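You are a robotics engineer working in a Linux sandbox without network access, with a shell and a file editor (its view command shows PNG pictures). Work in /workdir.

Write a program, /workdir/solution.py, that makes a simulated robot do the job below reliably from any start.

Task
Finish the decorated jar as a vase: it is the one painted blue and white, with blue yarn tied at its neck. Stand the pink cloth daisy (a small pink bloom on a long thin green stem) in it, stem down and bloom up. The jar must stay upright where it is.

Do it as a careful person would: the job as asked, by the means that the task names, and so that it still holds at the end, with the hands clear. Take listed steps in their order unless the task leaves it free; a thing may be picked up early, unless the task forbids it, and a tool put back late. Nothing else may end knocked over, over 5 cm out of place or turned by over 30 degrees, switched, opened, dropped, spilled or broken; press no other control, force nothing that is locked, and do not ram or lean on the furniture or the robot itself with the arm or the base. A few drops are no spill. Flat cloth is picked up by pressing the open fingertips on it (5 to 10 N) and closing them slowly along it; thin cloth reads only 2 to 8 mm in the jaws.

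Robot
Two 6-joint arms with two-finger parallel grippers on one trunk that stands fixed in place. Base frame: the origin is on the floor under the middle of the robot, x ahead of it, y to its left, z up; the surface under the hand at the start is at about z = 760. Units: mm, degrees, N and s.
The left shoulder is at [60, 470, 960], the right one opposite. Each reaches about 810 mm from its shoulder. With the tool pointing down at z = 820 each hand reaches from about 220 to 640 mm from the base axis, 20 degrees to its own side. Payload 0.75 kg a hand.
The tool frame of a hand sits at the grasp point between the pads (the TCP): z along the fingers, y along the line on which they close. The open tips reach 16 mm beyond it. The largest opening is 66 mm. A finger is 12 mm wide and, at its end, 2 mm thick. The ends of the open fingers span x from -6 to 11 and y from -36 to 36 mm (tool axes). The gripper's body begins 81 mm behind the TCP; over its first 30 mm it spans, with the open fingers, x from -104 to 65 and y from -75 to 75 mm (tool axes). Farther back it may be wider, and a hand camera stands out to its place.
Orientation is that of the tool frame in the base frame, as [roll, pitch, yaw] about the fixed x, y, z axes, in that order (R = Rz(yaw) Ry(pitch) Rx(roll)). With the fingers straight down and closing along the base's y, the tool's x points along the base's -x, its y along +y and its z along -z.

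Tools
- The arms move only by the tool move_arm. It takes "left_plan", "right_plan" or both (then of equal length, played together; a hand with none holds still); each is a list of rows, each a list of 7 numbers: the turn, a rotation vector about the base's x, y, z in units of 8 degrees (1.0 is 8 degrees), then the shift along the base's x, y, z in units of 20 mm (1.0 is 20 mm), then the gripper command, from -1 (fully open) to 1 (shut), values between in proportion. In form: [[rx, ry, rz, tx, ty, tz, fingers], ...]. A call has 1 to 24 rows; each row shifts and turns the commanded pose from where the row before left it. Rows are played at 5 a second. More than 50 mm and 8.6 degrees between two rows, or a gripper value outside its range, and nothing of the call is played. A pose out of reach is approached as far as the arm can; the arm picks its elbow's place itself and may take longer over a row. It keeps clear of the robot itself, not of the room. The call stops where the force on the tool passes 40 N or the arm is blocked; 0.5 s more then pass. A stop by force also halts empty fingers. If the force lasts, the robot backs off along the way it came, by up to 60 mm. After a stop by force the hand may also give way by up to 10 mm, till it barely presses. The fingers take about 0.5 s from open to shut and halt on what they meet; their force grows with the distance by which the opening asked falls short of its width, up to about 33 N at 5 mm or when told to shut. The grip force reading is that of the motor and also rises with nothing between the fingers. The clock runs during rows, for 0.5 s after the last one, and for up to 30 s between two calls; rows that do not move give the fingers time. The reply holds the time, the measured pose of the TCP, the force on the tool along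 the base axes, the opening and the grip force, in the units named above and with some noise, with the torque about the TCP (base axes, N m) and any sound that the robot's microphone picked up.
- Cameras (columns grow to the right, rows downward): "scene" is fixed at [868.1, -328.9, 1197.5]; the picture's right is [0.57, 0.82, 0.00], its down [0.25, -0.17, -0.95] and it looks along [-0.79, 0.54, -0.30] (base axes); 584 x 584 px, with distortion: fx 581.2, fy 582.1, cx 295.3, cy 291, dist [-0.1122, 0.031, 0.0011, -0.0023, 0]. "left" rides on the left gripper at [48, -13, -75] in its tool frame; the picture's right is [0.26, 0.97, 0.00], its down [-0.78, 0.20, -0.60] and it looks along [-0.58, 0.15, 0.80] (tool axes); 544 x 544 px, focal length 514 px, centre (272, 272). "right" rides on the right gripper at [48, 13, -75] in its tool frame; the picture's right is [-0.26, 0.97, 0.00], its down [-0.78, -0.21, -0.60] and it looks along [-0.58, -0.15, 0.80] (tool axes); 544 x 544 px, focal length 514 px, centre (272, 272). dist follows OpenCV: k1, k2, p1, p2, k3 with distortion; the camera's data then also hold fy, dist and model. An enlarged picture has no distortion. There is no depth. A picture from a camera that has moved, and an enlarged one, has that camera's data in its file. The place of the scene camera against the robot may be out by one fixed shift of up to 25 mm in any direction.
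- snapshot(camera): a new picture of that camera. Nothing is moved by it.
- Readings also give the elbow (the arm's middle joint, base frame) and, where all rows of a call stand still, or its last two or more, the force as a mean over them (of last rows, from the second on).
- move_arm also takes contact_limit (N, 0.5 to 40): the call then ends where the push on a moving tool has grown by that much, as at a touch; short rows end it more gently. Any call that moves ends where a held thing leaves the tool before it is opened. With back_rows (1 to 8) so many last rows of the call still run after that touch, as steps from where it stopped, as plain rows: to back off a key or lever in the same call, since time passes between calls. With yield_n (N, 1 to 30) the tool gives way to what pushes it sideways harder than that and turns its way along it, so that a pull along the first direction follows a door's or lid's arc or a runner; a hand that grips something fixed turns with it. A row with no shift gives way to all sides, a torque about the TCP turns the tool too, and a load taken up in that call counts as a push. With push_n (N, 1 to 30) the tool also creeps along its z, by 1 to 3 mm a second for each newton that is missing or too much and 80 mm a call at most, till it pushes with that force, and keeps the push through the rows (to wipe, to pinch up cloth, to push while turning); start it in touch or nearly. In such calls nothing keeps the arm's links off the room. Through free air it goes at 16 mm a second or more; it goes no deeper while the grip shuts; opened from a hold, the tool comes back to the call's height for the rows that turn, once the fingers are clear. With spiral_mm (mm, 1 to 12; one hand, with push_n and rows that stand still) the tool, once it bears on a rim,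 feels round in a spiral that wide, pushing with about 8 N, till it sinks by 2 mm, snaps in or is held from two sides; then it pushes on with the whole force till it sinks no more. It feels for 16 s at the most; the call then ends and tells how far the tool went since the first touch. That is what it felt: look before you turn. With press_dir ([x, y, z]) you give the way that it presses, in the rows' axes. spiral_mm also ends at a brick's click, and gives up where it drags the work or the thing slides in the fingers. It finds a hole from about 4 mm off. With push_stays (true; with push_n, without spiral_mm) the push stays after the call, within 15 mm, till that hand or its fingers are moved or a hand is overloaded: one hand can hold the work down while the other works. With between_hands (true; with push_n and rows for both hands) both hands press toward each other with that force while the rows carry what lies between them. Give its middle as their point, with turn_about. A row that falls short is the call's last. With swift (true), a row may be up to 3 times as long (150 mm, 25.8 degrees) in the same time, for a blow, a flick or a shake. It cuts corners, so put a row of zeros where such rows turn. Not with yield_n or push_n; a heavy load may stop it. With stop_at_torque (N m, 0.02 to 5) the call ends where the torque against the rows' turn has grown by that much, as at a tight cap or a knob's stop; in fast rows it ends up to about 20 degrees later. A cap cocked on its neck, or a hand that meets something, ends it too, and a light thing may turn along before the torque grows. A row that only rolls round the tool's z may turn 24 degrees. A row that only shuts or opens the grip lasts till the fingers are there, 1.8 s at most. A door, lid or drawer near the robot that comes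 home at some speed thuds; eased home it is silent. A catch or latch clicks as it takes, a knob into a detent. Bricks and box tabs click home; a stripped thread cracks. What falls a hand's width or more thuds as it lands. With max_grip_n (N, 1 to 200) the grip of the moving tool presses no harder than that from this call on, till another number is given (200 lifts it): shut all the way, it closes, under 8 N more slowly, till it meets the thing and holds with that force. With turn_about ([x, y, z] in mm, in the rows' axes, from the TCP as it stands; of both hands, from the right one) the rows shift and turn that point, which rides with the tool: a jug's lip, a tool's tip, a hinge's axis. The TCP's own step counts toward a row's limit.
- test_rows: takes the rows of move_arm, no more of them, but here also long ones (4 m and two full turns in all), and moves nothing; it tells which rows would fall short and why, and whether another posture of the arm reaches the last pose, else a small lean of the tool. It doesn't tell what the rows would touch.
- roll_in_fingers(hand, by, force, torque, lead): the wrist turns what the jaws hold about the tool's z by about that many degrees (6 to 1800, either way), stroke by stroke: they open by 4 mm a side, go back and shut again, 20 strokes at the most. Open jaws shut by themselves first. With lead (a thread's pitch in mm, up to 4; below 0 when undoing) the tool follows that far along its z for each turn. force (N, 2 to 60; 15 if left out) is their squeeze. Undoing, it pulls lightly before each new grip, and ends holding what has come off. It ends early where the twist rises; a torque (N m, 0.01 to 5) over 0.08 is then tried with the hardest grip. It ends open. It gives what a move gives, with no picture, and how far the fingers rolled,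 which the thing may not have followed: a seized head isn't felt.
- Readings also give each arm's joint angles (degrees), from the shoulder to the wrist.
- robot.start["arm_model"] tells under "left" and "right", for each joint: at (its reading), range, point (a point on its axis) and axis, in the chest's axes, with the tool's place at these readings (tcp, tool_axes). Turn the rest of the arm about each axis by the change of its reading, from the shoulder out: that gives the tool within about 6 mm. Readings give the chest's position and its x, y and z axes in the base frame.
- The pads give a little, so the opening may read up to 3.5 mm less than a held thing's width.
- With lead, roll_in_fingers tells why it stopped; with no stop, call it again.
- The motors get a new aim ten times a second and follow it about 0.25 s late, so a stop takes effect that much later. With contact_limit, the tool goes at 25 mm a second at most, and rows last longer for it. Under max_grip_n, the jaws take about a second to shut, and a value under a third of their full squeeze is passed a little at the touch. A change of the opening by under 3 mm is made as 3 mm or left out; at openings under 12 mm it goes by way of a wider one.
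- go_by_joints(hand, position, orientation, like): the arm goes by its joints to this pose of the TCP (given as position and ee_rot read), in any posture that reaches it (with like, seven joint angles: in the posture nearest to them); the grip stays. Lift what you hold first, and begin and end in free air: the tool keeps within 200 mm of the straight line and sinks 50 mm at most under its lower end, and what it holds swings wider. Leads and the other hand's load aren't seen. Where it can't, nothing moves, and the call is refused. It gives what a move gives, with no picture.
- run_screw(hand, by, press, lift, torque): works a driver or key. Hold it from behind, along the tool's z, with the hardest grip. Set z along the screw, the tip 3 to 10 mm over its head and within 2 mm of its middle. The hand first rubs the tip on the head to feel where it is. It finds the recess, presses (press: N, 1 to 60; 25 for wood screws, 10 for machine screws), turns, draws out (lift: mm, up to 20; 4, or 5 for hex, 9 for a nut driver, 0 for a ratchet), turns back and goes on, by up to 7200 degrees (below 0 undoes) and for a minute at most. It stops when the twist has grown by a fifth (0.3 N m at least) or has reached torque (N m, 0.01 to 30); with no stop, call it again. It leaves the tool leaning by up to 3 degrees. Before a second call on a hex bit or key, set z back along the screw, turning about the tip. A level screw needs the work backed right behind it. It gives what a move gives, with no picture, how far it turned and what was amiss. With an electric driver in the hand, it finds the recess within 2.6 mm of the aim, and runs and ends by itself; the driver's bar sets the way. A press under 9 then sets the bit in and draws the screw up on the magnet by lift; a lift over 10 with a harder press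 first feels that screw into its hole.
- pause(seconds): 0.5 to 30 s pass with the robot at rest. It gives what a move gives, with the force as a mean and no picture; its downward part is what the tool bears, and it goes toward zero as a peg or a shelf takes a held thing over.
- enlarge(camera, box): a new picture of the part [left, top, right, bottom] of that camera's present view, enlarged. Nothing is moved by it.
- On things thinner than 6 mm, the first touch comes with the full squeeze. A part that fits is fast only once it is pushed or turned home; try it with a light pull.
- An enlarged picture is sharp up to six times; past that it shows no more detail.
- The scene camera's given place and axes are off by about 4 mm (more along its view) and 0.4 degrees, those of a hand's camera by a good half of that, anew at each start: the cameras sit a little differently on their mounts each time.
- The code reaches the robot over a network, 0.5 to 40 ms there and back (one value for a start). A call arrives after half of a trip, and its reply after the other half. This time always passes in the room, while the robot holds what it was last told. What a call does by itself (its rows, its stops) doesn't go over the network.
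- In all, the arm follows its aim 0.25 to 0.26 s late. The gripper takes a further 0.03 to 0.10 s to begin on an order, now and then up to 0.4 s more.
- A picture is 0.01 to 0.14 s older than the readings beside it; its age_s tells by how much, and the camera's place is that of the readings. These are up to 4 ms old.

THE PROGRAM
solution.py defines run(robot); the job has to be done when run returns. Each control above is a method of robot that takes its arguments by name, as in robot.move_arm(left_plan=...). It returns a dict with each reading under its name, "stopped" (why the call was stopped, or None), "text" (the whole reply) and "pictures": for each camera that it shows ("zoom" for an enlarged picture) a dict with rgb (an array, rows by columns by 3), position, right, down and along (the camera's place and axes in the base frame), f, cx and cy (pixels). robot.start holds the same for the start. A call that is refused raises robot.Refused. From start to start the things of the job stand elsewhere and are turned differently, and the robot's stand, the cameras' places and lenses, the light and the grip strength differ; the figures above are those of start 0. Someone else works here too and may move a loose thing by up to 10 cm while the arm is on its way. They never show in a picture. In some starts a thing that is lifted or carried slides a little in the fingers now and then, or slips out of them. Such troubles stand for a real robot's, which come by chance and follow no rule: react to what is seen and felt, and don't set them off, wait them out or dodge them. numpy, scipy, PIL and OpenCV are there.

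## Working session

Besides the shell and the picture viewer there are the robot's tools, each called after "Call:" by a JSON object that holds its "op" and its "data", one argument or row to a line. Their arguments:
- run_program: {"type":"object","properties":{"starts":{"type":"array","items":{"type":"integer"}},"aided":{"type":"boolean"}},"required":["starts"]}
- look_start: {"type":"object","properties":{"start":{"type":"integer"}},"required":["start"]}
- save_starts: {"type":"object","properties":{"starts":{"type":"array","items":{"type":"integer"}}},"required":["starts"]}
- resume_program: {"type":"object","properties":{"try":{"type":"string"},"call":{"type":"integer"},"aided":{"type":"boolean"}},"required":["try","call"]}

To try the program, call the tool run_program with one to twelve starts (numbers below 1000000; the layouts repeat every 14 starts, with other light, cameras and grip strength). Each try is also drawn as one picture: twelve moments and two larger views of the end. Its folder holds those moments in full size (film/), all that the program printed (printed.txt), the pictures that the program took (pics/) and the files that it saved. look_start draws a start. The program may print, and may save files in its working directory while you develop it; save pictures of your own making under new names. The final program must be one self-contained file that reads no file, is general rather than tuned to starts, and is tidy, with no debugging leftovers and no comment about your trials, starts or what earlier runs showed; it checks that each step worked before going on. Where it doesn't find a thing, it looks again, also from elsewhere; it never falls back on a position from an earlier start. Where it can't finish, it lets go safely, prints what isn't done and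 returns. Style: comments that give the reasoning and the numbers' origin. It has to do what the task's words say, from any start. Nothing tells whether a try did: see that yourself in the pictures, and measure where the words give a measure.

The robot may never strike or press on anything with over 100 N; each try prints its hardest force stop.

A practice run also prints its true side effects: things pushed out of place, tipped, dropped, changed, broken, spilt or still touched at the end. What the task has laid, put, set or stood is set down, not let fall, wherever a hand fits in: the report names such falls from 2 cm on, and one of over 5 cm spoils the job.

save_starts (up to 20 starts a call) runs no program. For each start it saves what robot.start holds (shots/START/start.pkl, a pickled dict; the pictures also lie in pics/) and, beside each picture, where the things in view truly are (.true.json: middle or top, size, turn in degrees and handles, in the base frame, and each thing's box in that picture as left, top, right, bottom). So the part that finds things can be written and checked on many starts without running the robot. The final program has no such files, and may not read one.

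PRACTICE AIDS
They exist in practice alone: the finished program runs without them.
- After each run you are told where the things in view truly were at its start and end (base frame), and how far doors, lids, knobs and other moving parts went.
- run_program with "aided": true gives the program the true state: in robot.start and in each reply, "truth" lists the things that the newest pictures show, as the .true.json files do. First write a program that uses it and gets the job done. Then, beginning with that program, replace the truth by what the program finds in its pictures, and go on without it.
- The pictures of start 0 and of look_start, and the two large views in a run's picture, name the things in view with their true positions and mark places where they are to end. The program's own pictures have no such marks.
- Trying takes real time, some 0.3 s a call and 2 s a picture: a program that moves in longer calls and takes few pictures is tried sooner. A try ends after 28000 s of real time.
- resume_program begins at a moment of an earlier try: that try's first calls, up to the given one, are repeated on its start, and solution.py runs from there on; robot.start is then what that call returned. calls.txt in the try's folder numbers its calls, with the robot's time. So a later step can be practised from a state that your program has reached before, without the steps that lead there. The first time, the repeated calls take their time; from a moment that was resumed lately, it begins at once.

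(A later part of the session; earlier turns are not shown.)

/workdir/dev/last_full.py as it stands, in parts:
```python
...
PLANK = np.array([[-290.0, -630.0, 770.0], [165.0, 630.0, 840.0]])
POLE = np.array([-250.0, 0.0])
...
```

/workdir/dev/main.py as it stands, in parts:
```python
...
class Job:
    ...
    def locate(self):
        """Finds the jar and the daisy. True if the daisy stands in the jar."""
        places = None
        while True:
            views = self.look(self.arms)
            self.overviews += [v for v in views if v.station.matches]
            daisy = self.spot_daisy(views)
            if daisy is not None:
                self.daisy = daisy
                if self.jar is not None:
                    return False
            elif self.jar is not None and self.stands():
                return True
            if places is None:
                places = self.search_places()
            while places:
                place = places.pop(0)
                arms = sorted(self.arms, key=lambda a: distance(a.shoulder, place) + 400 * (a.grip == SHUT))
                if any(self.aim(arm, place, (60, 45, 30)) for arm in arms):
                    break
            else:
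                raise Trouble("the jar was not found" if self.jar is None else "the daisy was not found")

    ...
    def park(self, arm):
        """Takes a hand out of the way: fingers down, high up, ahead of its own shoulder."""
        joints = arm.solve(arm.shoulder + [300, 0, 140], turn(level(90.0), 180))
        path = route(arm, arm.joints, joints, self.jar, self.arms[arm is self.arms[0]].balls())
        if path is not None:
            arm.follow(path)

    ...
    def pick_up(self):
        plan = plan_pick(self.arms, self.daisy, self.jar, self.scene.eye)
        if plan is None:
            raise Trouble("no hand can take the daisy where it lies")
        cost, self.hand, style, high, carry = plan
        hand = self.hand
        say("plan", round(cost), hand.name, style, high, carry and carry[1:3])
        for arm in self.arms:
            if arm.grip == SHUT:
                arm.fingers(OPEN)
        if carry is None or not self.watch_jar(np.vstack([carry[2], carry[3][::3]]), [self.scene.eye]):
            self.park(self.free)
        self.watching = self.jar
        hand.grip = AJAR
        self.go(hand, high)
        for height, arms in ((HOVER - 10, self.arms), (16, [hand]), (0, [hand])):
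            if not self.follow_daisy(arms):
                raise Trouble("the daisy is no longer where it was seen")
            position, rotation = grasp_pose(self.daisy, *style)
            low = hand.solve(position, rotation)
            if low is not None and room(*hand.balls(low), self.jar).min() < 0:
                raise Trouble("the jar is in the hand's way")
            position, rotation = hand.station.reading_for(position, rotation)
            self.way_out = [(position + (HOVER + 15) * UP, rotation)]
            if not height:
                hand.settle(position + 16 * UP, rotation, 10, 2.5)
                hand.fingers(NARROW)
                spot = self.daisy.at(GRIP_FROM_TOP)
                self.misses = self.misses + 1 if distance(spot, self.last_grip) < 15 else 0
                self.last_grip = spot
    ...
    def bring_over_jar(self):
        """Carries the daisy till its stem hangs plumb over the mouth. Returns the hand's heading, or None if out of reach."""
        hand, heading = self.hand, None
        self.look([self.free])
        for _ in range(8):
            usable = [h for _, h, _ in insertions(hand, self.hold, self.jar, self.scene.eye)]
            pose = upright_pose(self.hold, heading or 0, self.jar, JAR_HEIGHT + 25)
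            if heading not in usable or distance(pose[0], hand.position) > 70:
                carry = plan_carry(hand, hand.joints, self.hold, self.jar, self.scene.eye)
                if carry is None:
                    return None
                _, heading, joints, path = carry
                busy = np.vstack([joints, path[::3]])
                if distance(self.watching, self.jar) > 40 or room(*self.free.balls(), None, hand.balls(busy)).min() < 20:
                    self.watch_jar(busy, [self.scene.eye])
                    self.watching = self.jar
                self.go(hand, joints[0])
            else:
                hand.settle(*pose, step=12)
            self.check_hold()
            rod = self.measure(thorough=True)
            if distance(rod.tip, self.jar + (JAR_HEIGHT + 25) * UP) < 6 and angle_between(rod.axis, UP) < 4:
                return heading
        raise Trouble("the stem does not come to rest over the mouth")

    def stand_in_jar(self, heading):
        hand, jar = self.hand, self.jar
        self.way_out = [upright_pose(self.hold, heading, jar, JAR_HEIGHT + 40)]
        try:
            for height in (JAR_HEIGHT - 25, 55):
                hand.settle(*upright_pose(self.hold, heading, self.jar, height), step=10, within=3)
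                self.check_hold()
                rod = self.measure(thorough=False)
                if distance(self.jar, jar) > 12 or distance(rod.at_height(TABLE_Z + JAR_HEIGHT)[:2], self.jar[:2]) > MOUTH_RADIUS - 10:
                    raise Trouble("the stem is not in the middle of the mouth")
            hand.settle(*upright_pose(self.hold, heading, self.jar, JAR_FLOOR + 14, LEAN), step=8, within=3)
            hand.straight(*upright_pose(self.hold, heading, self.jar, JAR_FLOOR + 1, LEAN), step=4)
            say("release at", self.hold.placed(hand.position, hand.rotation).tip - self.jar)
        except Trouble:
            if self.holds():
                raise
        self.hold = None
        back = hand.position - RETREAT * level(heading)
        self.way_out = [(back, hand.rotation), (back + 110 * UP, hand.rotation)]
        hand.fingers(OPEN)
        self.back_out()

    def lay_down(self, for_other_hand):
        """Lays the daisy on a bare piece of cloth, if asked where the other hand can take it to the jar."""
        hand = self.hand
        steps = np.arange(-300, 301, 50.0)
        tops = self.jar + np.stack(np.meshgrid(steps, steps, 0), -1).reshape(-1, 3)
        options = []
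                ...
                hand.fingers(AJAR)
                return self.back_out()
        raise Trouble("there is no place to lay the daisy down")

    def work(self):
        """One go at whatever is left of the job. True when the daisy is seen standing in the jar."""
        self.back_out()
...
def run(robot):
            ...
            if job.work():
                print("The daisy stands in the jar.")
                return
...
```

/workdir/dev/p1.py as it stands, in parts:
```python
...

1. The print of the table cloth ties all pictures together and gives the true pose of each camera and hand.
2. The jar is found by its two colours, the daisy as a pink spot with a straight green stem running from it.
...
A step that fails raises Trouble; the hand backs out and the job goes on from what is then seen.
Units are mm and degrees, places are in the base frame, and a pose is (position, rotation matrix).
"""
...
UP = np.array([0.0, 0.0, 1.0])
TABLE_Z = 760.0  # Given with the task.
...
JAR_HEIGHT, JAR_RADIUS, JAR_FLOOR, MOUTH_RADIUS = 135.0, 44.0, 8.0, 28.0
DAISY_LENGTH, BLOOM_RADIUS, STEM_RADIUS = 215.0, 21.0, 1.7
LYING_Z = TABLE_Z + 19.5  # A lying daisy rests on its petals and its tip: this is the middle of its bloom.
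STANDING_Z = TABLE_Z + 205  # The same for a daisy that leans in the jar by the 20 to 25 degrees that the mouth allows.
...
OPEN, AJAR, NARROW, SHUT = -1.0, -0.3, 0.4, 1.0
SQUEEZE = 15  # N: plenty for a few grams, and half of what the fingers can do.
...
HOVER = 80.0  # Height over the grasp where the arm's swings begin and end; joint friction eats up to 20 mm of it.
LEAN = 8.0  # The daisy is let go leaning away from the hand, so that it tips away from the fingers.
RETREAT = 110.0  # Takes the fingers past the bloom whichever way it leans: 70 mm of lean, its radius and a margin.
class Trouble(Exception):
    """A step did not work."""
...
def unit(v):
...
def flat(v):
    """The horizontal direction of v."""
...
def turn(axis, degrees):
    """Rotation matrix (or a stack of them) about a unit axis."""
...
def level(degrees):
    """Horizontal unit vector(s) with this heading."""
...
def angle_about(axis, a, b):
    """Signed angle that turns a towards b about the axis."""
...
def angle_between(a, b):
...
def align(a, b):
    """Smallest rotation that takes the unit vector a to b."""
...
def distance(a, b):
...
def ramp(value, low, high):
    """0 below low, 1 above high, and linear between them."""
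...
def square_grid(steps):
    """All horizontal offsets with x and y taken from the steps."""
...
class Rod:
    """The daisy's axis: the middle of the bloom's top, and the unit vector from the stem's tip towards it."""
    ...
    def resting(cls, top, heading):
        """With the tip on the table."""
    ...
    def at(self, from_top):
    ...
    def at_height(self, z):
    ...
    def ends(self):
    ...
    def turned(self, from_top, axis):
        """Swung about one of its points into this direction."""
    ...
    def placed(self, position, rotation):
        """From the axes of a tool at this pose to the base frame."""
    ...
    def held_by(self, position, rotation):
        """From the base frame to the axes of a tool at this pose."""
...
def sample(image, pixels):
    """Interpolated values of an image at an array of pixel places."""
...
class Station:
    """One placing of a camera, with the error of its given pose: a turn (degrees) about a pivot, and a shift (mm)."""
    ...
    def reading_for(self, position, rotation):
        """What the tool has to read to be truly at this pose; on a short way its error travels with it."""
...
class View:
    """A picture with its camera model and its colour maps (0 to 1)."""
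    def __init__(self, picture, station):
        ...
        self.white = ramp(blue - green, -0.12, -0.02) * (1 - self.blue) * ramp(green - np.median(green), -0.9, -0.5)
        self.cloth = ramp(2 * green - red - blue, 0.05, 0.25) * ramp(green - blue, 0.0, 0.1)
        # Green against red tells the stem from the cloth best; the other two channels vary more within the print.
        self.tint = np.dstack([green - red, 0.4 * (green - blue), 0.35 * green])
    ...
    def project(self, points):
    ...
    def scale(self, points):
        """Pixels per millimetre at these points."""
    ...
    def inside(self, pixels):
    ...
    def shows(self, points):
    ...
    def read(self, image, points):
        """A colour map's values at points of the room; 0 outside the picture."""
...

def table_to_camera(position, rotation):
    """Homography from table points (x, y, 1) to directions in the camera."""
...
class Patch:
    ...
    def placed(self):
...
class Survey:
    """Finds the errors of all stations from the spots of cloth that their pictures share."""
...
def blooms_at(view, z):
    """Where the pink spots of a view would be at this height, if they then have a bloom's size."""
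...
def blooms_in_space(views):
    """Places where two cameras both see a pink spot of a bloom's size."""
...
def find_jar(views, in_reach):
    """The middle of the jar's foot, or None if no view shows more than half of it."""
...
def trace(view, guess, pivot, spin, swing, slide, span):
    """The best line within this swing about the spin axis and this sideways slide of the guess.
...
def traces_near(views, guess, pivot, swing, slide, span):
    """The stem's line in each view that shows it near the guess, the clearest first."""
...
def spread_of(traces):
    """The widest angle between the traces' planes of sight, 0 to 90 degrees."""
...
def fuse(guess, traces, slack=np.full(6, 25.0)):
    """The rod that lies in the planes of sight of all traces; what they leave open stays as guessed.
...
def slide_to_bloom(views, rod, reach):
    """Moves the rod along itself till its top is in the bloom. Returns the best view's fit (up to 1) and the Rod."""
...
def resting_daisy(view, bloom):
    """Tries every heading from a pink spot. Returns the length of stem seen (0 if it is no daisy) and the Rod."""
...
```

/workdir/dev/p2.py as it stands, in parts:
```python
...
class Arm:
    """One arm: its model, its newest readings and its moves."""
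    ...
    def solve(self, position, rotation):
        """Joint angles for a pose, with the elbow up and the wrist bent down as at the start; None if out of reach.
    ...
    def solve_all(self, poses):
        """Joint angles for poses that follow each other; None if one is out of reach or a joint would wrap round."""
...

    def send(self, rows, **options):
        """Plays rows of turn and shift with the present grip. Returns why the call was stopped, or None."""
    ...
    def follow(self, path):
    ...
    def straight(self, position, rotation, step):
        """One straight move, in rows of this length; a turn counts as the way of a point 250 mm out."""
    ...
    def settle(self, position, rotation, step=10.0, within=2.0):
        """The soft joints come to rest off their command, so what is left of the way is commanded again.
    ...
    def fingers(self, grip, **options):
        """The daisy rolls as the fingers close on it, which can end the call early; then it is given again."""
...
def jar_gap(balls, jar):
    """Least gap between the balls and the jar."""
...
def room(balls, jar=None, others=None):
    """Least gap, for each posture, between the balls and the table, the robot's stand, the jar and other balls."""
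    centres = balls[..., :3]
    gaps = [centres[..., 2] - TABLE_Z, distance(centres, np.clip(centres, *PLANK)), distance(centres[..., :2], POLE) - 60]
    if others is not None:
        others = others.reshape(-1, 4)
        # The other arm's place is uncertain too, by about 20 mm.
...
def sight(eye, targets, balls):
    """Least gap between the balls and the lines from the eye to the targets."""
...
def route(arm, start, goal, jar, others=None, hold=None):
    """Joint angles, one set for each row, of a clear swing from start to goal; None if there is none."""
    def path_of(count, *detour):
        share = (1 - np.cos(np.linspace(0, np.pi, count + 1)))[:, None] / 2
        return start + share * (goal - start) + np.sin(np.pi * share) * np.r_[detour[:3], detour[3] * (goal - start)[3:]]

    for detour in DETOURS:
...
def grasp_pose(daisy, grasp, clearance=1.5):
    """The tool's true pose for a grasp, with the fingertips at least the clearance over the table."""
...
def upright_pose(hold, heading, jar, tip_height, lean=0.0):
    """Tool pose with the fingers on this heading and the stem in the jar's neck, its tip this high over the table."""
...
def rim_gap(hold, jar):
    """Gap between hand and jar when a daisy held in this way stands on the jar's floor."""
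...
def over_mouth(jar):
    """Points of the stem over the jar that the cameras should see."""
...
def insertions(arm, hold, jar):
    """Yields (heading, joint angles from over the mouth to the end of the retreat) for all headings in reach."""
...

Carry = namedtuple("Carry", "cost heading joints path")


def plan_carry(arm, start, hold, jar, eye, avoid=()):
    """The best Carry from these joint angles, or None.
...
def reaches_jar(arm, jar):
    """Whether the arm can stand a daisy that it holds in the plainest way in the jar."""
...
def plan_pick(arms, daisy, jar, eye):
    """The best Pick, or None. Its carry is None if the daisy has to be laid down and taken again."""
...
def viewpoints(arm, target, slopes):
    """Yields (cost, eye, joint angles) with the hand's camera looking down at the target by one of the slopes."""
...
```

```bash
cd /workdir && cat > dev/p3.py <<'EOF'
def ways_to_lay(arm, hold, spots, jar):
    """Yields (resting Rod, tool pose, joint angles over it) for those of the spots where the arm can lay the daisy."""
    for spot in spots:
        rotation = align(hold.axis, spot.axis)
        rotation = turn(spot.axis, angle_about(spot.axis, rotation[:, 2], -UP)) @ rotation
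        position = spot.tip + 3 * UP - rotation @ hold.tip
        joints = arm.solve_all([(position + HOVER * UP, rotation), (position, rotation)])
        if joints is not None and room(arm.balls(joints, hold)[:, :-8], jar).min() > 8:
            if route(arm, arm.joints, joints[0], jar) is not None:
                yield spot, (position, rotation), joints[0]


# ---------------------------------------------------------------- the job

class Job:
    """The steps of the job, and what is known of the room."""

    def __init__(self, robot):
        self.robot = robot
        self.arms = [Arm(robot, name) for name in ("left", "right")]
        self.hand = self.arms[0]  # The arm that handles the daisy; the free one only looks.
        picture = robot.start["pictures"]["scene"]
        self.scene = View(picture, Station("scene", picture["position"]))
        self.survey = Survey()
        self.survey.add(self.scene)
        self.cloth = Cloth()
        self.jar, self.jar_seen = None, False  # Where it was seen last, and whether that was in the newest look.
        self.daisy = self.last_place = None  # The resting daisy, and where to begin a search for it.
        self.grasp = self.pinched = None  # The newest Grasp, and the daisy in the tool's true axes as it was taken.
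        self.pinches = []  # The places where the fingers have closed.
        self.headings = []  # Those on which the present hold has been brought over the jar.
        self.way_out = []  # Tool poses that lead from where the hand is into free air.

    def other(self, arm):
        return self.arms[arm is self.arms[0]]

    @property
    def free(self):
        return self.other(self.hand)

    def in_reach(self, places):
        """Within an arm's 810 mm, give or take the error of a first look."""
        return np.min([distance(places[..., :2], arm.shoulder[:2]) for arm in self.arms], 0) < 830

    # ------------------------------------------------------------ moving

    def go(self, arm, joints):
        """Swings an arm to these joint angles; the other one makes way if it has to."""
        other = self.other(arm)
        for _ in range(2):
            path = route(arm, arm.joints, joints, self.jar, other.balls())
            if path is not None and room(arm.balls(joints), None, other.balls()).min() > 10:
                return arm.follow(path)
            self.park(other)
        raise Trouble(f"there is no clear way for the {arm.name} arm")

    def park(self, arm):
        """Takes a hand out of the way: fingers down, high up, ahead of its own shoulder."""
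        joints = arm.solve(arm.shoulder + [300, 0, 140], turn(level(90), 180))
        path = route(arm, arm.joints, joints, self.jar, self.other(arm).balls())
        if path is not None:
            arm.follow(path)

    def back_out(self):
        while self.way_out:
            self.hand.straight(*self.way_out.pop(0), step=12)

    def aim(self, arm, target, slopes, points=None, eyes=(), busy=None):
        """Points a hand's camera at the target. False if it cannot be done.

        It should see the points past the other arm, from another side than the eyes do, and it has to stay clear
        of the joint angles that the other arm will be busy in.
        """
        other = self.other(arm)
        points = target if points is None else points
        busy = other.balls(busy)
        obstacles = other.balls()[0]
        if self.jar is not None:  # The daisy may be standing in it.
            obstacles = np.r_[obstacles, [[*self.jar[:2], STANDING_Z, 90]]]
        keep_out = np.r_[obstacles, busy.reshape(-1, 4)]
        options = []
        for cost, eye, joints in viewpoints(arm, target, slopes):
            balls = arm.balls(joints)
            # The hand keeps higher than anything that stands on a craft table.
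            if room(balls, self.jar, keep_out).min() > 40 and balls[0, 12:, 2].min() > TABLE_Z + 230:
                cost += 3 * max(15 - sight(eye, points, busy[0]), 0)
                cost += 2 * max(15 - sight(self.scene.eye, points, balls), 0)
                cost += sum(60 * (flat(e - target) @ flat(eye - target)) ** 4 for e in eyes)
                options.append((cost, joints))
        for _, joints in sorted(options, key=lambda o: o[0])[:8]:
            path = route(arm, arm.joints, joints, self.jar, obstacles)
            if path is not None:
                arm.follow(path)
                return True
        return False

    def watch_jar(self, busy, eyes):
        """Points the free hand's camera at the air over the jar, so flatly that it sees a hanging stem's length."""
        return self.aim(self.free, np.r_[self.jar[:2], STANDING_Z], (28, 18), over_mouth(self.jar), eyes, busy)

    # ------------------------------------------------------------ looking

    def take(self, name, box=None):
        """A new View of a camera's picture, or of a part of it."""
        arm = next((a for a in self.arms if a.name == name), None)
        if arm and arm.moved:  # Till the cloth tells better, the hand's error is taken to be as before.
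            arm.station, arm.moved = Station(name, arm.position, arm.station.error), False
        station = arm.station if arm else self.scene.station
        if box is None:
            view = View(self.robot.snapshot(camera=name)["pictures"][name], station)
        else:
            view = View(self.robot.enlarge(camera=name, box=box)["pictures"]["zoom"], station)
        # All else hangs on the scene camera, so it gets more ties than a hand.
        if station.matches < (60 if arm else 250):
            self.survey.add(view)
        return view

    def enlarge(self, view, points, margin=45):
        """A sharper View round the points, or the same one if that would gain nothing."""
        pixels = view.project(points)
        if not view.inside(np.r_[pixels, [pixels.mean(0)]]).any():
            return view
        pad = margin * view.scale(points.mean(0))
        low, high = np.maximum(pixels.min(0) - pad, 0), np.minimum(pixels.max(0) + pad, view.size)
        half = max((high - low).max(), view.size[0] / 6) / 2  # Past six times there is no more detail.
        if half > 0.4 * view.size[0]:
            return view
        middle = np.clip((low + high) / 2, half, view.size - half)
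        return self.take(view.station.name, [int(v) for v in np.r_[middle - half, middle + half]])

    def look(self, arms, points=None):
        """New Views of the scene camera and of these hands, enlarged round the points.

        The jar is found anew each time, since someone may move it.
        """
        reply = self.robot.pause(seconds=0.5)  # Pictures are older than their readings; at rest that does no harm.
        for arm in self.arms:
            arm.read(reply)
        wide = [self.take(name) for name in ["scene"] + [arm.name for arm in arms]]
        close = wide if points is None else [self.enlarge(view, points) for view in wide]
        views = tied(list(dict.fromkeys(wide + close)))
        for view in views:
            self.cloth.add(view)
        jar = find_jar(views, self.in_reach)
        self.jar_seen = jar is not None
        if self.jar_seen:
            self.jar = jar
        return close

    def spot_daisy(self, views):
        """The resting daisy, or None if no view shows 40 mm of its stem, which is more than the print can feign."""
        # A daisy that has fallen may be propped up on something; it takes two cameras to tell that.
        propped = [(view, bloom) for bloom in blooms_in_space(tied(views)) for view in tied(views)
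                   if LYING_Z + 15 < bloom[2] < STANDING_Z - 30 and view.shows(bloom)]
        lying = [(view, bloom) for view in views for bloom in blooms_at(view, LYING_Z)]
        for sightings in (propped, lying):
            found = [(40, None)]
            for view, bloom in sightings:
                if self.in_reach(bloom):
                    close = self.enlarge(view, bloom + DAISY_LENGTH * level(np.arange(0, 360, 30)), 10)
                    bloom = min(blooms_at(close, bloom[2]), key=lambda b: distance(b, bloom), default=bloom)
                    found.append(resting_daisy(close, bloom))
            _, daisy = max(found, key=lambda f: f[0])
            if daisy:
                return daisy
        return None

    def stands(self):
        """Whether the daisy is seen standing in the jar. While there is pink over the jar, more sides are tried."""
        middle = np.r_[self.jar[:2], STANDING_Z]
        points = np.r_[middle + 70 * level(np.arange(0, 360, 90)), [self.jar + 90 * UP]]
        views = []
        for last in (False, False, True):
            views = [v for v in views if v.station.name != "scene"] + tied(self.look([self.free], points))
            blooms = blooms_in_space(views)
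            if any(stands_in(self.jar, bloom, views) for bloom in blooms):
                return True
            offsets = [np.linalg.norm(np.cross(ray, middle - v.eye)) for v in views for ray, _ in spots(v, v.pink)]
            if last or min(offsets, default=np.inf) > 110 or any(b[2] < STANDING_Z - 50 for b in blooms):
                break
            if not self.aim(self.free, middle, (30, 20), points, [v.eye for v in views]):
                break
        return False

    def search(self):
        """Yields at once, and then each time that a hand's camera has been pointed at another place.

        The places last known come first, then the rest of the cloth within reach, nearest first.
        """
        yield
        known = [p for p in (self.last_place, self.jar) if p is not None]
        first = (known + [self.hand.position])[0]
        rest = sorted(filter(self.in_reach, self.cloth.places()), key=lambda p: distance(p, first))
        seen = []
        for place in known + rest:
            # From 420 mm a hand's camera takes in 220 mm to each side.
            if len(seen) < 12 and all(distance(place, p) > 170 for p in seen):
                seen.append(place)
                # Shut fingers hide the middle of the picture, so an open hand is preferred.
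                arms = sorted(self.arms, key=lambda a: distance(a.shoulder, place) + 400 * (a.grip == SHUT))
                if any(self.aim(arm, place, (60, 45, 30)) for arm in arms):
                    yield

    def locate(self):
        """Finds the jar and the daisy. True if the daisy stands in the jar."""
        daisy = None
        for _ in self.search():
            daisy = self.spot_daisy(self.look(self.arms)) or daisy
            if self.jar is None:
                continue
            # To a single camera a standing daisy can look like one that lies behind the jar.
            if (self.grasp or not daisy) and self.stands():
                return True
            if daisy:
                self.daisy, self.last_place = daisy, daisy.at(60)
                return False
        raise Trouble("the jar was not found" if self.jar is None else "the daisy was not found")

    # ------------------------------------------------------------ picking up and laying down

    def follow_daisy(self, arms, slide):
        """Finds the resting daisy again from close by. Returns the hand's own View.

        That one has to show it: what error is left in its pose is the fingers' too, and cancels.
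        """
        views = self.look(arms, self.daisy.ends())
        own = next(v for v in views if v.station is self.hand.station)
        pivot, span = self.grasp.from_top, (18, DAISY_LENGTH - 8)
        slack = np.array([25, 25, 3, 25, 25, 0.7])  # The tip is on the table, and the bloom nearly as high as thought.
        traces = traces_near([own], self.daisy, pivot, 20, slide, span)
        if traces:
            others = [v for v in tied(views) if v is not own]
            traces += traces_near(others, fuse(self.daisy, traces, slack), pivot, 8, 12, span)[:1]
            fit, daisy = slide_to_bloom([own] + others, fuse(self.daisy, traces, slack), max(slide, 20))
            if fit > 0.2:
                self.daisy = daisy
                return own
        raise Trouble("the daisy is no longer where it was seen")

    def pick_up(self):
        """Takes the daisy by its stem and lifts it."""
        if not any(reaches_jar(arm, self.jar) for arm in self.arms):
            raise Trouble("the jar is out of reach")
        plan = plan_pick(self.arms, self.daisy, self.jar, self.scene.eye)
        if plan is None:
            raise Trouble("no hand can take the daisy where it lies")
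        self.hand, self.grasp, self.headings = plan.arm, plan.grasp, []
        hand, self.free.grip = self.hand, OPEN
        # The free hand takes its post first, so that the daisy spends no more time in the air than it must.
        if not (plan.carry and self.watch_jar(plan.carry.postures(), [self.scene.eye])):
            self.park(self.free)
        hand.grip = AJAR
        self.go(hand, plan.hover)
        # Down in stages, each corrected by a look; at 16 mm the fingertips are still above the stem.
        for arms, slide, height in ((self.arms, 35, 40), ([hand], 15, 16), ([hand], 15, 16)):
            view = self.follow_daisy(arms, slide)
            pose = grasp_pose(self.daisy, self.grasp, 5 if yarn_under(view, self.daisy, self.grasp) else 1.5)
            joints = hand.solve(*pose)
            if joints is not None and jar_gap(hand.balls(joints), self.jar).min() < 0:
                raise Trouble("the jar is in the hand's way")
            position, rotation = hand.station.reading_for(*pose)
            self.way_out = [(position + (HOVER + 15) * UP, rotation)]
            hand.settle(position + height * UP, rotation)
        # Where the fingers have closed before in vain, they were too high.
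        deeper = 3 * min(sum(distance(p, pose[0]) < 15 for p in self.pinches), 2)
        hand.fingers(NARROW)
        hand.settle(position - deeper * UP, rotation, within=1.5)
        self.pinches.append(pose[0])
        hand.hold = self.pinched = self.daisy.held_by(*pose)
        hand.fingers(SHUT, max_grip_n=SQUEEZE)
        self.back_out()
        if slide_to_bloom(self.look([hand], self.daisy.ends()), self.daisy, 10)[0] > 0.3 or not self.holds():
            # The fingers may have caught something else, so they open only when they are down again.
            self.put_down(position + 8 * UP, rotation)
            raise Trouble("the daisy did not come up with the fingers")

    def put_down(self, position, rotation):
        """Lowers the hand to this pose over the table, opens it and lifts it away."""
        hand = self.hand
        self.way_out = [(position + (HOVER + 15) * UP, rotation)]
        # The last piece is not corrected, which could press on the table.
        hand.settle(position + 12 * UP, rotation, within=3)
        hand.straight(position, rotation, step=5)
        hand.hold = None
        hand.fingers(AJAR)
        self.back_out()

    def true_hold(self):
        """The daisy in the tool's true axes: it can swing about the pinch, but the pinch stays between the pads."""
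        return self.pinched.turned(self.grasp.from_top, self.hand.hold.axis)

    def lay_down(self, to_take_again):
        """Lays the daisy on bare cloth near by; if asked, so that a hand can take it from there to the jar."""
        hand = self.hand
        held = hand.hold.placed(hand.position, hand.rotation)
        spots = [Rod.resting(np.r_[place[:2], LYING_Z], heading) for place in self.cloth.places()
                 for heading in range(0, 360, 30) if 110 < distance(place, self.jar) < 600]
        spots.sort(key=lambda s: distance(s.top, self.jar) + distance(s.top, held.top) + angle_between(s.axis, held.axis))
        spots = (s for s in spots if self.cloth.is_bare_round(s) and distance(s.at(range(0, 220, 30)), self.jar).min() > 110)
        for spot, pose, hover in itertools.islice(ways_to_lay(hand, self.true_hold(), spots, self.jar), 60):
            plan = plan_pick(self.arms, spot, self.jar, self.scene.eye) if to_take_again else None
            if not to_take_again or (plan and plan.carry):
                self.go(hand, hover)
                self.look([hand])  # Tells the hand's error in this posture.
                self.check_hold()
                self.last_place = spot.at(60)
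                return self.put_down(*hand.station.reading_for(*pose))
        raise Trouble("there is no place to lay the daisy down")

    def holds(self):
        """Whether the daisy is in the fingers.

        The pads give so much that a held stem may read as nothing, but empty fingers read under 0.4 mm. Next the
        hand's own camera is asked for the piece that sticks out on its side, be it stem or bloom, then the others.
        """
        hand, pivot = self.hand, self.grasp.from_top
        if hand.gap > 0.8:
            return True
        view = View(self.robot.snapshot(camera=hand.name)["pictures"][hand.name], Station(hand.name, hand.position))
        rod = self.pinched.placed(hand.position, hand.rotation)
        span = pivot - self.grasp.side * np.array([12, 36])
        if trace(view, rod, pivot, unit(rod.at(pivot) - view.eye), 25, 6, span).seen > 6 or view.pink.mean() > 0.03:
            return True
        rod = hand.hold.placed(hand.position, hand.rotation)
        traces = traces_near(tied(self.look([self.free], rod.ends())), rod, pivot, 60, 32, (20, DAISY_LENGTH - 8))
        return any(slide_to_bloom([t.view], t.rod, 40)[0] > 0.2 for t in traces)

    def check_hold(self):
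        if not self.holds():
            self.hand.hold, self.last_place = None, np.r_[self.hand.position[:2], TABLE_Z]
            raise Trouble("the daisy has left the fingers")

    # ------------------------------------------------------------ standing it in the jar

    def measure(self, thorough):
        """Finds the held daisy with the cameras that stand by, and brings the hand's hold up to date.

        A thorough look allows for the hand's whole error and for a swing in the fingers, and needs the stem from
        two sides and the jar as well. The others only follow the part that is still above the rim. Returns the Rod.
        """
        self.check_hold()
        hand, pivot = self.hand, self.grasp.from_top
        guess = hand.hold.placed(hand.position, hand.rotation)
        span = pivot + 15, np.clip(guess.top[2] - TABLE_Z - JAR_HEIGHT, pivot + 45, DAISY_LENGTH - 8)
        swing, slide = (60, 32) if thorough else (15, 9)
        views, traces = [], []
        for last in (False, False, True):
            new = tied(self.look([self.free], np.r_[guess.ends(), [self.jar + 90 * UP]]))
            new = [v for v in new if all(distance(v.eye, old.eye) > 20 for old in views)]
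            views += new
            traces += traces_near(new, guess, pivot, swing, slide, span)
            # At 18 degrees between two views, half a millimetre in each makes 2 mm in depth.
            if not thorough or (spread_of(traces) > 18 and self.jar_seen):
                break
            if last or not self.watch_jar(None, [t.view.eye for t in traces] + [v.eye for v in views[1:]]):
                raise Trouble("the held stem and the jar were not seen from two sides")
        rod = fuse(guess, traces)
        fit, slid = slide_to_bloom(views, rod, 40 if thorough else 20)
        rod = slid if fit > 0.15 else rod
        hand.hold = rod.held_by(hand.position, hand.rotation)
        return rod

    def bring_over_jar(self):
        """Carries the daisy till its stem hangs plumb, 25 mm over the mouth. Returns the fingers' heading.

        Returns None if this hold will not do: it is out of reach, too low for the rim, or has failed three times.
        """
        hand, heading, failed = self.hand, None, list(self.headings)
        self.look([self.free])
        for _ in range(8):
            if len(failed) > 2 or rim_gap(self.true_hold(), self.jar) < 0:
                return None
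            pose = dict(insertions(hand, hand.hold, self.jar)).get(heading) is not None and upright_pose(
                hand.hold, heading, self.jar, JAR_HEIGHT + 25)
            if pose and distance(pose[0], hand.position) < 70:
                hand.settle(*pose, step=12)
            else:
                carry = plan_carry(hand, hand.joints, hand.hold, self.jar, self.scene.eye, failed)
                if carry is None:
                    return None
                heading = carry.heading
                self.headings = failed + [heading]
                in_the_way = room(self.free.balls(), None, hand.balls(carry.postures())).min() < 20
                if in_the_way or not self.free.faces(np.r_[self.jar[:2], STANDING_Z]):
                    self.watch_jar(carry.postures(), [self.scene.eye])
                self.go(hand, carry.joints[0])
            rod = self.measure(thorough=True)
            # That leaves the stem some 20 mm of the mouth to each side.
            if distance(rod.tip, self.jar + (JAR_HEIGHT + 25) * UP) < 6 and angle_between(rod.axis, UP) < 4:
                return heading
        raise Trouble("the stem does not come to rest over the mouth")

    def stand_in_jar(self, heading):
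        """Lowers the stem to the jar's floor, lets go and draws the hand back."""
        hand, jar = self.hand, self.jar
        self.way_out = [upright_pose(hand.hold, heading, jar, JAR_HEIGHT + 40)]
        try:
            # Looks when the tip is through the neck, and before the leaves get there.
            for height in (JAR_HEIGHT - 25, 55):
                hand.settle(*upright_pose(hand.hold, heading, self.jar, height), within=3)
                in_mouth = self.measure(thorough=False).at_height(TABLE_Z + JAR_HEIGHT)
                if distance(self.jar, jar) > 12 or distance(in_mouth[:2], self.jar[:2]) > MOUTH_RADIUS - 10:
                    raise Trouble("the stem is not in the middle of the mouth")
            # The joints' friction is already taken up on this way down, and a correction could push the jar.
            for height, step in ((JAR_FLOOR + 14, 8), (JAR_FLOOR + 1, 4)):
                hand.straight(*upright_pose(hand.hold, heading, self.jar, height, LEAN), step)
        except Trouble:
            # A daisy that leaves the fingers here is in the jar, and lifting the hand could pull it out.
            if hand.hold and self.holds():
                raise
        hand.hold, self.last_place = None, self.jar
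        back = hand.position - RETREAT * level(heading)
        self.way_out = [(back, hand.rotation), (back + RETREAT * UP, hand.rotation)]
        hand.fingers(OPEN)
        self.back_out()

    # ------------------------------------------------------------ the whole

    def work(self):
        """One go at whatever is left of the job. True when the daisy is seen standing in the jar."""
        self.back_out()
        if self.hand.hold:
            self.check_hold()
        elif self.locate():
            return True
        else:
            self.pick_up()
        heading = self.bring_over_jar()
        if heading is None:
            self.lay_down(to_take_again=True)
            return False
        self.stand_in_jar(heading)
        return self.stands()

    def give_up(self):
        self.back_out()
        if self.hand.hold:
            self.lay_down(to_take_again=False)


def run(robot):
    failures = (Trouble, robot.Refused, np.linalg.LinAlgError, cv2.error)
    job, troubles = Job(robot), Counter()
    # Most troubles pass with another go; one that comes a fifth time will not.
    for _ in range(15):
        try:
            if job.work():
                print("The daisy stands in the jar.")
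                return
        except failures as trouble:
            print("Trouble:", trouble)
            troubles[str(trouble)] += 1
            if troubles[str(trouble)] == 5:
                break
    try:
        job.give_up()
    except failures as trouble:
        print("Trouble:", trouble)
    print("Not done: the daisy was not seen standing in the jar.")
EOF
python - <<'EOF'
import re
p=open('/workdir/dev/p1.py').read()
p=p.replace("""        self.cloth = ramp(2 * green - red - blue, 0.05, 0.25) * ramp(green - blue, 0.0, 0.1)
""","""        self.cloth = cv2.blur(ramp(2 * green - red - blue, 0.05, 0.25) * ramp(green - blue, 0.0, 0.1), (9, 9))
""")
p=p.replace('''def table_to_camera(position, rotation):''','''def tied(views):
    """The views whose pose the cloth has confirmed, or all if there is none."""
    return [view for view in views if view.station.matches] or views


class Cloth:
    """A plan of where bare cloth has been seen, in cells of 25 mm as far out as the arms reach."""

    STEPS = np.arange(-1300, 1301, 25.0)
    CELLS = (TABLE_Z * UP + square_grid(STEPS)).reshape(len(STEPS), len(STEPS), 3)

    def __init__(self):
        self.bare = np.zeros(self.CELLS.shape[:2], np.float32)

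    def add(self, view):
        self.bare[view.read(view.cloth, self.CELLS) > 0.6] = 1

    def places(self):
        return self.CELLS[::2, ::2][self.bare[::2, ::2] > 0]

    def is_bare_round(self, daisy):
        """Whether there is room for a lying daisy, and for open fingers beside it."""
        beside = np.outer([-35, 0, 35], unit(np.cross(UP, daisy.axis)))
        points = daisy.at(np.linspace(-30, DAISY_LENGTH + 10, 10))[:, None] + beside
        return sample(self.bare, (points[..., :2] - self.STEPS[0]) / 25).min() > 0.5


def table_to_camera(position, rotation):''')
p=p.rstrip('\n')+'''


def stands_in(jar, bloom, views):
    """Whether this bloom is that of a daisy in the jar: high up, off to one side, with a stem that runs to the rim."""
    if abs(bloom[2] - STANDING_Z) > 30 or not 25 < distance(bloom[:2], jar[:2]) < 110:
        return False
    rim = jar + JAR_HEIGHT * UP + (MOUTH_RADIUS - STEM_RADIUS) * flat(bloom - jar)
    return bool(traces_near(views, Rod(bloom, bloom - rim), 0, 15, 6, (20, 80)))


def yarn_under(view, daisy, grasp):
    """Whether there is blue on the table where the fingertips will close."""
    along = flat(daisy.axis)
    sweep = square_grid(np.linspace(-1, 1, 21)) @ np.array([10 * along, 13 * np.cross(UP, along), UP])
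    return view.read(view.blue, np.r_[daisy.at(grasp.from_top)[:2], TABLE_Z + 2] + sweep).mean() > 0.02


'''
open('/workdir/dev/p1.py','w').write(p)
p=open('/workdir/dev/p2.py').read()
p=p.replace('''Carry = namedtuple("Carry", "cost heading joints path")
''','''class Carry(namedtuple("Carry", "cost heading joints path")):
    """The swing to the jar, and the joint angles of the insertion that follows it."""

    def postures(self):
        return np.r_[self.joints, self.path[::3]]
''')
p=p.replace('''    def send(self, rows, **options):''','''    def faces(self, target):
        """Whether the hand's camera has the target in the middle third of its picture."""
        eye, axes = self.position + self.rotation @ self.mount[0], self.rotation @ self.mount[1]
        return angle_between(axes[:, 2], target - eye) < 9

    def send(self, rows, **options):''')
p=p.rstrip('\n')+'\n\n\n'
open('/workdir/dev/p2.py','w').write(p)
EOF
cat > dev/tail.py <<'EOF'


# ======== dev only ========
import pickle, io, time, traceback, functools
np.set_printoptions(precision=1, suppress=True, linewidth=250)
_lines = []
class Log:
    def __init__(s, robot): s.r=robot; s.start=robot.start; s.Refused=robot.Refused; s.log=[('start',{},robot.start,'start')]; s.tag=''; s.clock=0
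    def __getattr__(s, name):
        def f(**kw):
            out=getattr(s.r,name)(**kw)
            tag=[fr.name for fr in traceback.extract_stack() if fr.name in ('locate','pick_up','bring_over_jar','stand_in_jar','stands','lay_down','holds')]
            s.log.append((name,kw,out,tag[-1] if tag else '')); s.clock=out.get('clock',s.clock)
            if out.get('stopped'): say('STOPPED',out['stopped'])
            if 'sound' in out.get('text',''): say('SOUND',[l for l in out['text'].split('\n') if 'sound' in l])
            return out
        return f
_robot=None
def say(*words):
    b=io.StringIO(); print(f'[{len(_robot.log)-1} {_robot.clock:.0f}s]' if _robot else '',*words,file=b); _lines.append(b.getvalue().replace('\n',' ').replace('array','').replace('np.float32','').replace('np.float64',''))
def _wrap(owner,name,after,before=None):
    old=owner[name] if isinstance(owner,dict) else getattr(owner,name)
    @functools.wraps(old)
    def f(*a,**k):
        pre=before(*a,**k) if before else None
        out=old(*a,**k); after(out,pre,*a,**k); return out
    if isinstance(owner,dict): owner[name]=f
    else: setattr(owner,name,f)
G=globals()
_wrap(Job,'look',lambda o,p,s,*a,**k: say('look',[(v.station.name[0],v.station.matches,v.station.error) for v in o],'jar',s.jar if s.jar_seen else None))
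_wrap(Job,'aim',lambda o,p,s,arm,*a,**k: say('aim',arm.name,o,arm.joints))
_wrap(Job,'park',lambda o,p,s,arm: say('park',arm.name))
_wrap(Job,'spot_daisy',lambda o,p,s,v: say('spot',o and o.ends()))
_wrap(Job,'stands',lambda o,p,s: say('stands',o))
_wrap(Job,'holds',lambda o,p,s: say('holds',o,'gap',s.hand.gap,'calls',len(_robot.log)-p),lambda s:len(_robot.log))
_wrap(Job,'follow_daisy',lambda o,p,s,*a: say('  lying moved',s.daisy.at(s.grasp.from_top)-p.at(s.grasp.from_top),'height',s.daisy.at([s.grasp.from_top,DAISY_LENGTH])[:,2]-TABLE_Z),lambda s,*a:s.daisy)
_wrap(Job,'measure',lambda o,p,s,thorough: say('  held tip',o.tip-s.jar,'moved',o.ends()-p.ends(),'tilt',round(angle_between(o.axis,UP),1),'swing',round(angle_between(s.hand.hold.axis,s.pinched.axis)),'rimgap',round(rim_gap(s.true_hold(),s.jar))),lambda s,thorough:s.hand.hold.placed(s.hand.position,s.hand.rotation))
_wrap(Job,'put_down',lambda o,p,s,*a: say('PUT DOWN'))
_wrap(Arm,'fingers',lambda o,p,s,g,**k: say('fingers',g,'gap',s.gap,'at',s.position))
_wrap(Arm,'settle',lambda o,p,s,pos,rot,*a,**k: say('    settle left',pos-s.position,'calls',len(_robot.log)-p),lambda *a,**k:len(_robot.log))
_wrap(G,'plan_pick',lambda o,p,*a: say('plan',o and (round(o.cost),o.arm.name,tuple(o.grasp),o.carry and o.carry.heading),'cpu',round(time.process_time()-p,1)),lambda *a:time.process_time())
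_wrap(G,'traces_near',lambda o,p,views,*a: say('    traces',[v.station.name[0] for v in views],[(t.view.station.name[0],round(t.seen),round(np.ptp(t.marks))) for t in o],'spread',round(spread_of(o))))
_wrap(G,'slide_to_bloom',lambda o,p,views,rod,reach: say('    bloom',round(float(o[0]),2),'slid',round((o[1].top-rod.top)@rod.axis,1)))
_wrap(G,'resting_daisy',lambda o,p,view,bloom: say('   resting',view.station.name,round(o[0]),o[1].ends()))
_wrap(G,'yarn_under',lambda o,p,*a: o and say('    yarn under'))
_wrap(G,'stands_in',lambda o,p,jar,bloom,views: say('    stands_in',o,bloom-jar))
_print=print
def print(*a,**k):
    _print(*a,**k)
    if 'file' not in k: say('PRINT',*a)
#HOOK
_run=run
def run(robot):
    global _robot
    _robot=Log(robot); t=time.process_time()
    try: _run(_robot)
    finally:
        pickle.dump(_robot.log,open('log.pkl','wb')); open('say.txt','w').write('\n'.join(_lines)+'\n'); _print('cpu',round(time.process_time()-t))
EOF
cat > dev/build.sh <<'EOF'
#!/bin/bash
# build.sh [final|hookfile]
cd /workdir
cat dev/p1.py dev/p2.py dev/p3.py > dev/main.py
if [ "$1" = final ]; then cp dev/main.py solution.py
elif [ -n "$1" ]; then (cat dev/main.py; sed "/^#HOOK/r $1" dev/tail.py) > solution.py
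else cat dev/main.py dev/tail.py > solution.py; fi
python -m py_compile solution.py && awk 'length>120{print FILENAME": "FNR": "length}' dev/main.py
python -m pyflakes dev/main.py 2>/dev/null
wc -l dev/main.py
EOF
chmod +x dev/build.sh; dev/build.sh; ls runs | tail -30; ls runs/007_* -d; du -sh runs; df -h /workdir | tail -1
```

```text
dev/main.py: 741: 122
dev/main.py: 767: 121
dev/main.py: 1207: 122
dev/main.py: 1208: 125
1368 dev/main.py
003_start0
003_start2
003_start9
004_start0
004_start9
005_start1
005_start10
005_start11
005_start12
005_start13
005_start2
005_start3
005_start4
005_start5
005_start6
005_start7
005_start8
006_start12
006_start13
006_start14
006_start15
006_start16
006_start17
006_start18
006_start19
006_start26
006_start3
006_start40
006_start8
007_start8
runs/007_start8
3.1G	runs
/dev/vda        252G  5.2G   76G   7% /
```

```bash
cd /workdir && python - <<'EOF'
p=open('dev/p3.py').read()
old=p[p.index("            pose = dict(insertions"):p.index("            else:\n                carry = plan_carry")]
new='''            usable = heading in dict(insertions(hand, hand.hold, self.jar))
            pose = upright_pose(hand.hold, heading, self.jar, JAR_HEIGHT + 25) if usable else None
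            if pose and distance(pose[0], hand.position) < 70:
                hand.settle(*pose, step=12)
'''
p=p.replace(old,new)
old=p[p.index("        spots = [Rod.resting(np.r_[place"):p.index("        for spot, pose, hover in itertools.islice")]
new='''        spots = [Rod.resting(np.r_[place[:2], LYING_Z], heading)
                 for place in filter(self.in_reach, self.cloth.places()) for heading in range(0, 360, 30)]
        spots.sort(key=lambda s: distance(s.top, [self.jar, held.top]).sum() + angle_between(s.axis, held.axis))
        spots = filter(self.cloth.is_bare_round, spots)
'''
p=p.replace(old,new)
p=p.replace('''    for spot in spots:
        rotation = align''','''    for spot in spots:
        if distance(spot.at(np.linspace(0, DAISY_LENGTH, 8)), jar).min() < 110:  # Leaves a hand's room by the jar.
            continue
        rotation = align''')
p=p.replace("def ways_to_lay(arm, hold, spots, jar):","def ways_to_lay(arm, hold, daisies, jar):").replace("for those of the spots where the arm can lay the daisy","for those of the daisies that the arm can lay").replace("    for spot in spots:\n        if distance(spot.at","    for spot in daisies:\n        if distance(spot.at")
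open('dev/p3.py','w').write(p)
p=open('dev/p2.py').read()
p=p.replace('''    gaps = [centres[..., 2] - TABLE_Z, distance(centres, np.clip(centres, *PLANK)), distance(centres[..., :2], POLE) - 60]
''','''    gaps = [centres[..., 2] - TABLE_Z, distance(centres, np.clip(centres, *PLANK)),
            distance(centres[..., :2], POLE) - 60]
''')
p=p.replace('''        return start + share * (goal - start) + np.sin(np.pi * share) * np.r_[detour[:3], detour[3] * (goal - start)[3:]]
''','''        bulge = np.r_[detour[:3], detour[3] * (goal - start)[3:]]
        return start + share * (goal - start) + np.sin(np.pi * share) * bulge
''')
open('dev/p2.py','w').write(p)
EOF
grep -n "spots" dev/p3.py; dev/build.sh; ls runs/006_start18 runs/005_start3; grep -il "fall\|fell" runs/005_start3/*.txt runs/005_start3/*.json 2>/dev/null
```

```text
180:            offsets = [np.linalg.norm(np.cross(ray, middle - v.eye)) for v in views for ray, _ in spots(v, v.pink)]
298:        spots = [Rod.resting(np.r_[place[:2], LYING_Z], heading)
300:        spots.sort(key=lambda s: distance(s.top, [self.jar, held.top]).sum() + angle_between(s.axis, held.axis))
301:        spots = filter(self.cloth.is_bare_round, spots)
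302:        for spot, pose, hover in itertools.islice(ways_to_lay(hand, self.true_hold(), spots, self.jar), 60):
1372 dev/main.py
runs/005_start3:
calls.txt
film
film.png
log.pkl
pics
printed.txt
say.txt
solution.py

runs/006_start18:
calls.txt
film
film.png
log.pkl
pics
printed.txt
say.txt
solution.py
```

```bash
cd /workdir && python - <<'EOF'
p=open('dev/p3.py').read()
old=p[p.index("        spots = [Rod.resting(np.r_[place"):p.index("            plan = plan_pick(self.arms, spot")]
new='''        choices = [Rod.resting(np.r_[place[:2], LYING_Z], heading)
                   for place in filter(self.in_reach, self.cloth.places()) for heading in range(0, 360, 30)]
        choices.sort(key=lambda c: distance(c.top, [self.jar, held.top]).sum() + angle_between(c.axis, held.axis))
        ways = ways_to_lay(hand, self.true_hold(), filter(self.cloth.is_bare_round, choices), self.jar)
        for laid, pose, hover in itertools.islice(ways, 60):
'''
p=p.replace(old,new).replace("plan_pick(self.arms, spot,","plan_pick(self.arms, laid,").replace("self.last_place = spot.at(60)","self.last_place = laid.at(60)")
a,b=p.split("# ---------------------------------------------------------------- the job")
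a=a.replace("spot","daisy").replace("for those of the daisies that the arm can lay","for each of the choices that the arm can lay down").replace("def ways_to_lay(arm, hold, daisies, jar)","def ways_to_lay(arm, hold, choices, jar)").replace("in daisies:","in choices:")
open('dev/p3.py','w').write(a+"# ---------------------------------------------------------------- the job"+b)
EOF
head -16 dev/p3.py; dev/build.sh
```

```text
def ways_to_lay(arm, hold, choices, jar):
    """Yields (resting Rod, tool pose, joint angles over it) for each of the choices that the arm can lay down."""
    for daisy in choices:
        if distance(daisy.at(np.linspace(0, DAISY_LENGTH, 8)), jar).min() < 110:  # Leaves a hand's room by the jar.
            continue
        rotation = align(hold.axis, daisy.axis)
        rotation = turn(daisy.axis, angle_about(daisy.axis, rotation[:, 2], -UP)) @ rotation
        position = daisy.tip + 3 * UP - rotation @ hold.tip
        joints = arm.solve_all([(position + HOVER * UP, rotation), (position, rotation)])
        if joints is not None and room(arm.balls(joints, hold)[:, :-8], jar).min() > 8:
            if route(arm, arm.joints, joints[0], jar) is not None:
                yield daisy, (position, rotation), joints[0]


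# ---------------------------------------------------------------- the job

1372 dev/main.py
```

Call:
{"op": "run_program", "data": {
  "starts": [20,54]
}}

```text
start 20: the program ran to its end; ended at 74 s after 84 calls; force stops 0; side effects: none; picture: runs/008_start20/film.png
truly, at the start (base frame, mm): cloth daisy middle [498.0, 105.0, 781.0], turned 75.0 degrees; leaf-patterned jar middle [458.0, -85.0, 827.0], turned 63.0 degrees
truly, at the end (base frame, mm): cloth daisy middle [458.0, -85.0, 869.0], turned -22.0 degrees; leaf-patterned jar middle [458.0, -85.0, 827.0], turned 63.0 degrees; length of yarn middle [486.0, -242.0, 707.0]
truly, parts that move: banding wheel head turns from 0 (shut) to 360 (open) degrees: -0 at the start, -0 to -0 on the way, -0 at the end
The daisy stands in the jar.
cpu 8

start 54: the program ran to its end; ended at 124 s after 136 calls; force stops 0; side effects: none; picture: runs/008_start54/film.png
truly, at the start (base frame, mm): cloth daisy middle [361.0, 141.0, 775.0], turned -168.0 degrees; leaf-patterned jar middle [468.0, -87.0, 827.0], turned -109.0 degrees; length of yarn middle [401.0, 55.0, 732.0]
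truly, at the end (base frame, mm): cloth daisy middle [467.0, -86.0, 868.0], turned -76.0 degrees; leaf-patterned jar middle [468.0, -87.0, 827.0], turned -109.0 degrees; length of yarn middle [401.0, 55.0, 732.0]; banding wheel head middle [680.0, 270.0, 814.0], turned to -0.0 degrees (shut 0.0, open 360.0); banding wheel middle [680.0, 270.0, 781.0], turned -90.0 degrees
truly, parts that move: banding wheel head turns from 0 (shut) to 360 (open) degrees: -0 at the start, -0 to -0 on the way, -0 at the end
Trouble: the daisy did not come up with the fingers
The daisy stands in the jar.
cpu 14
```

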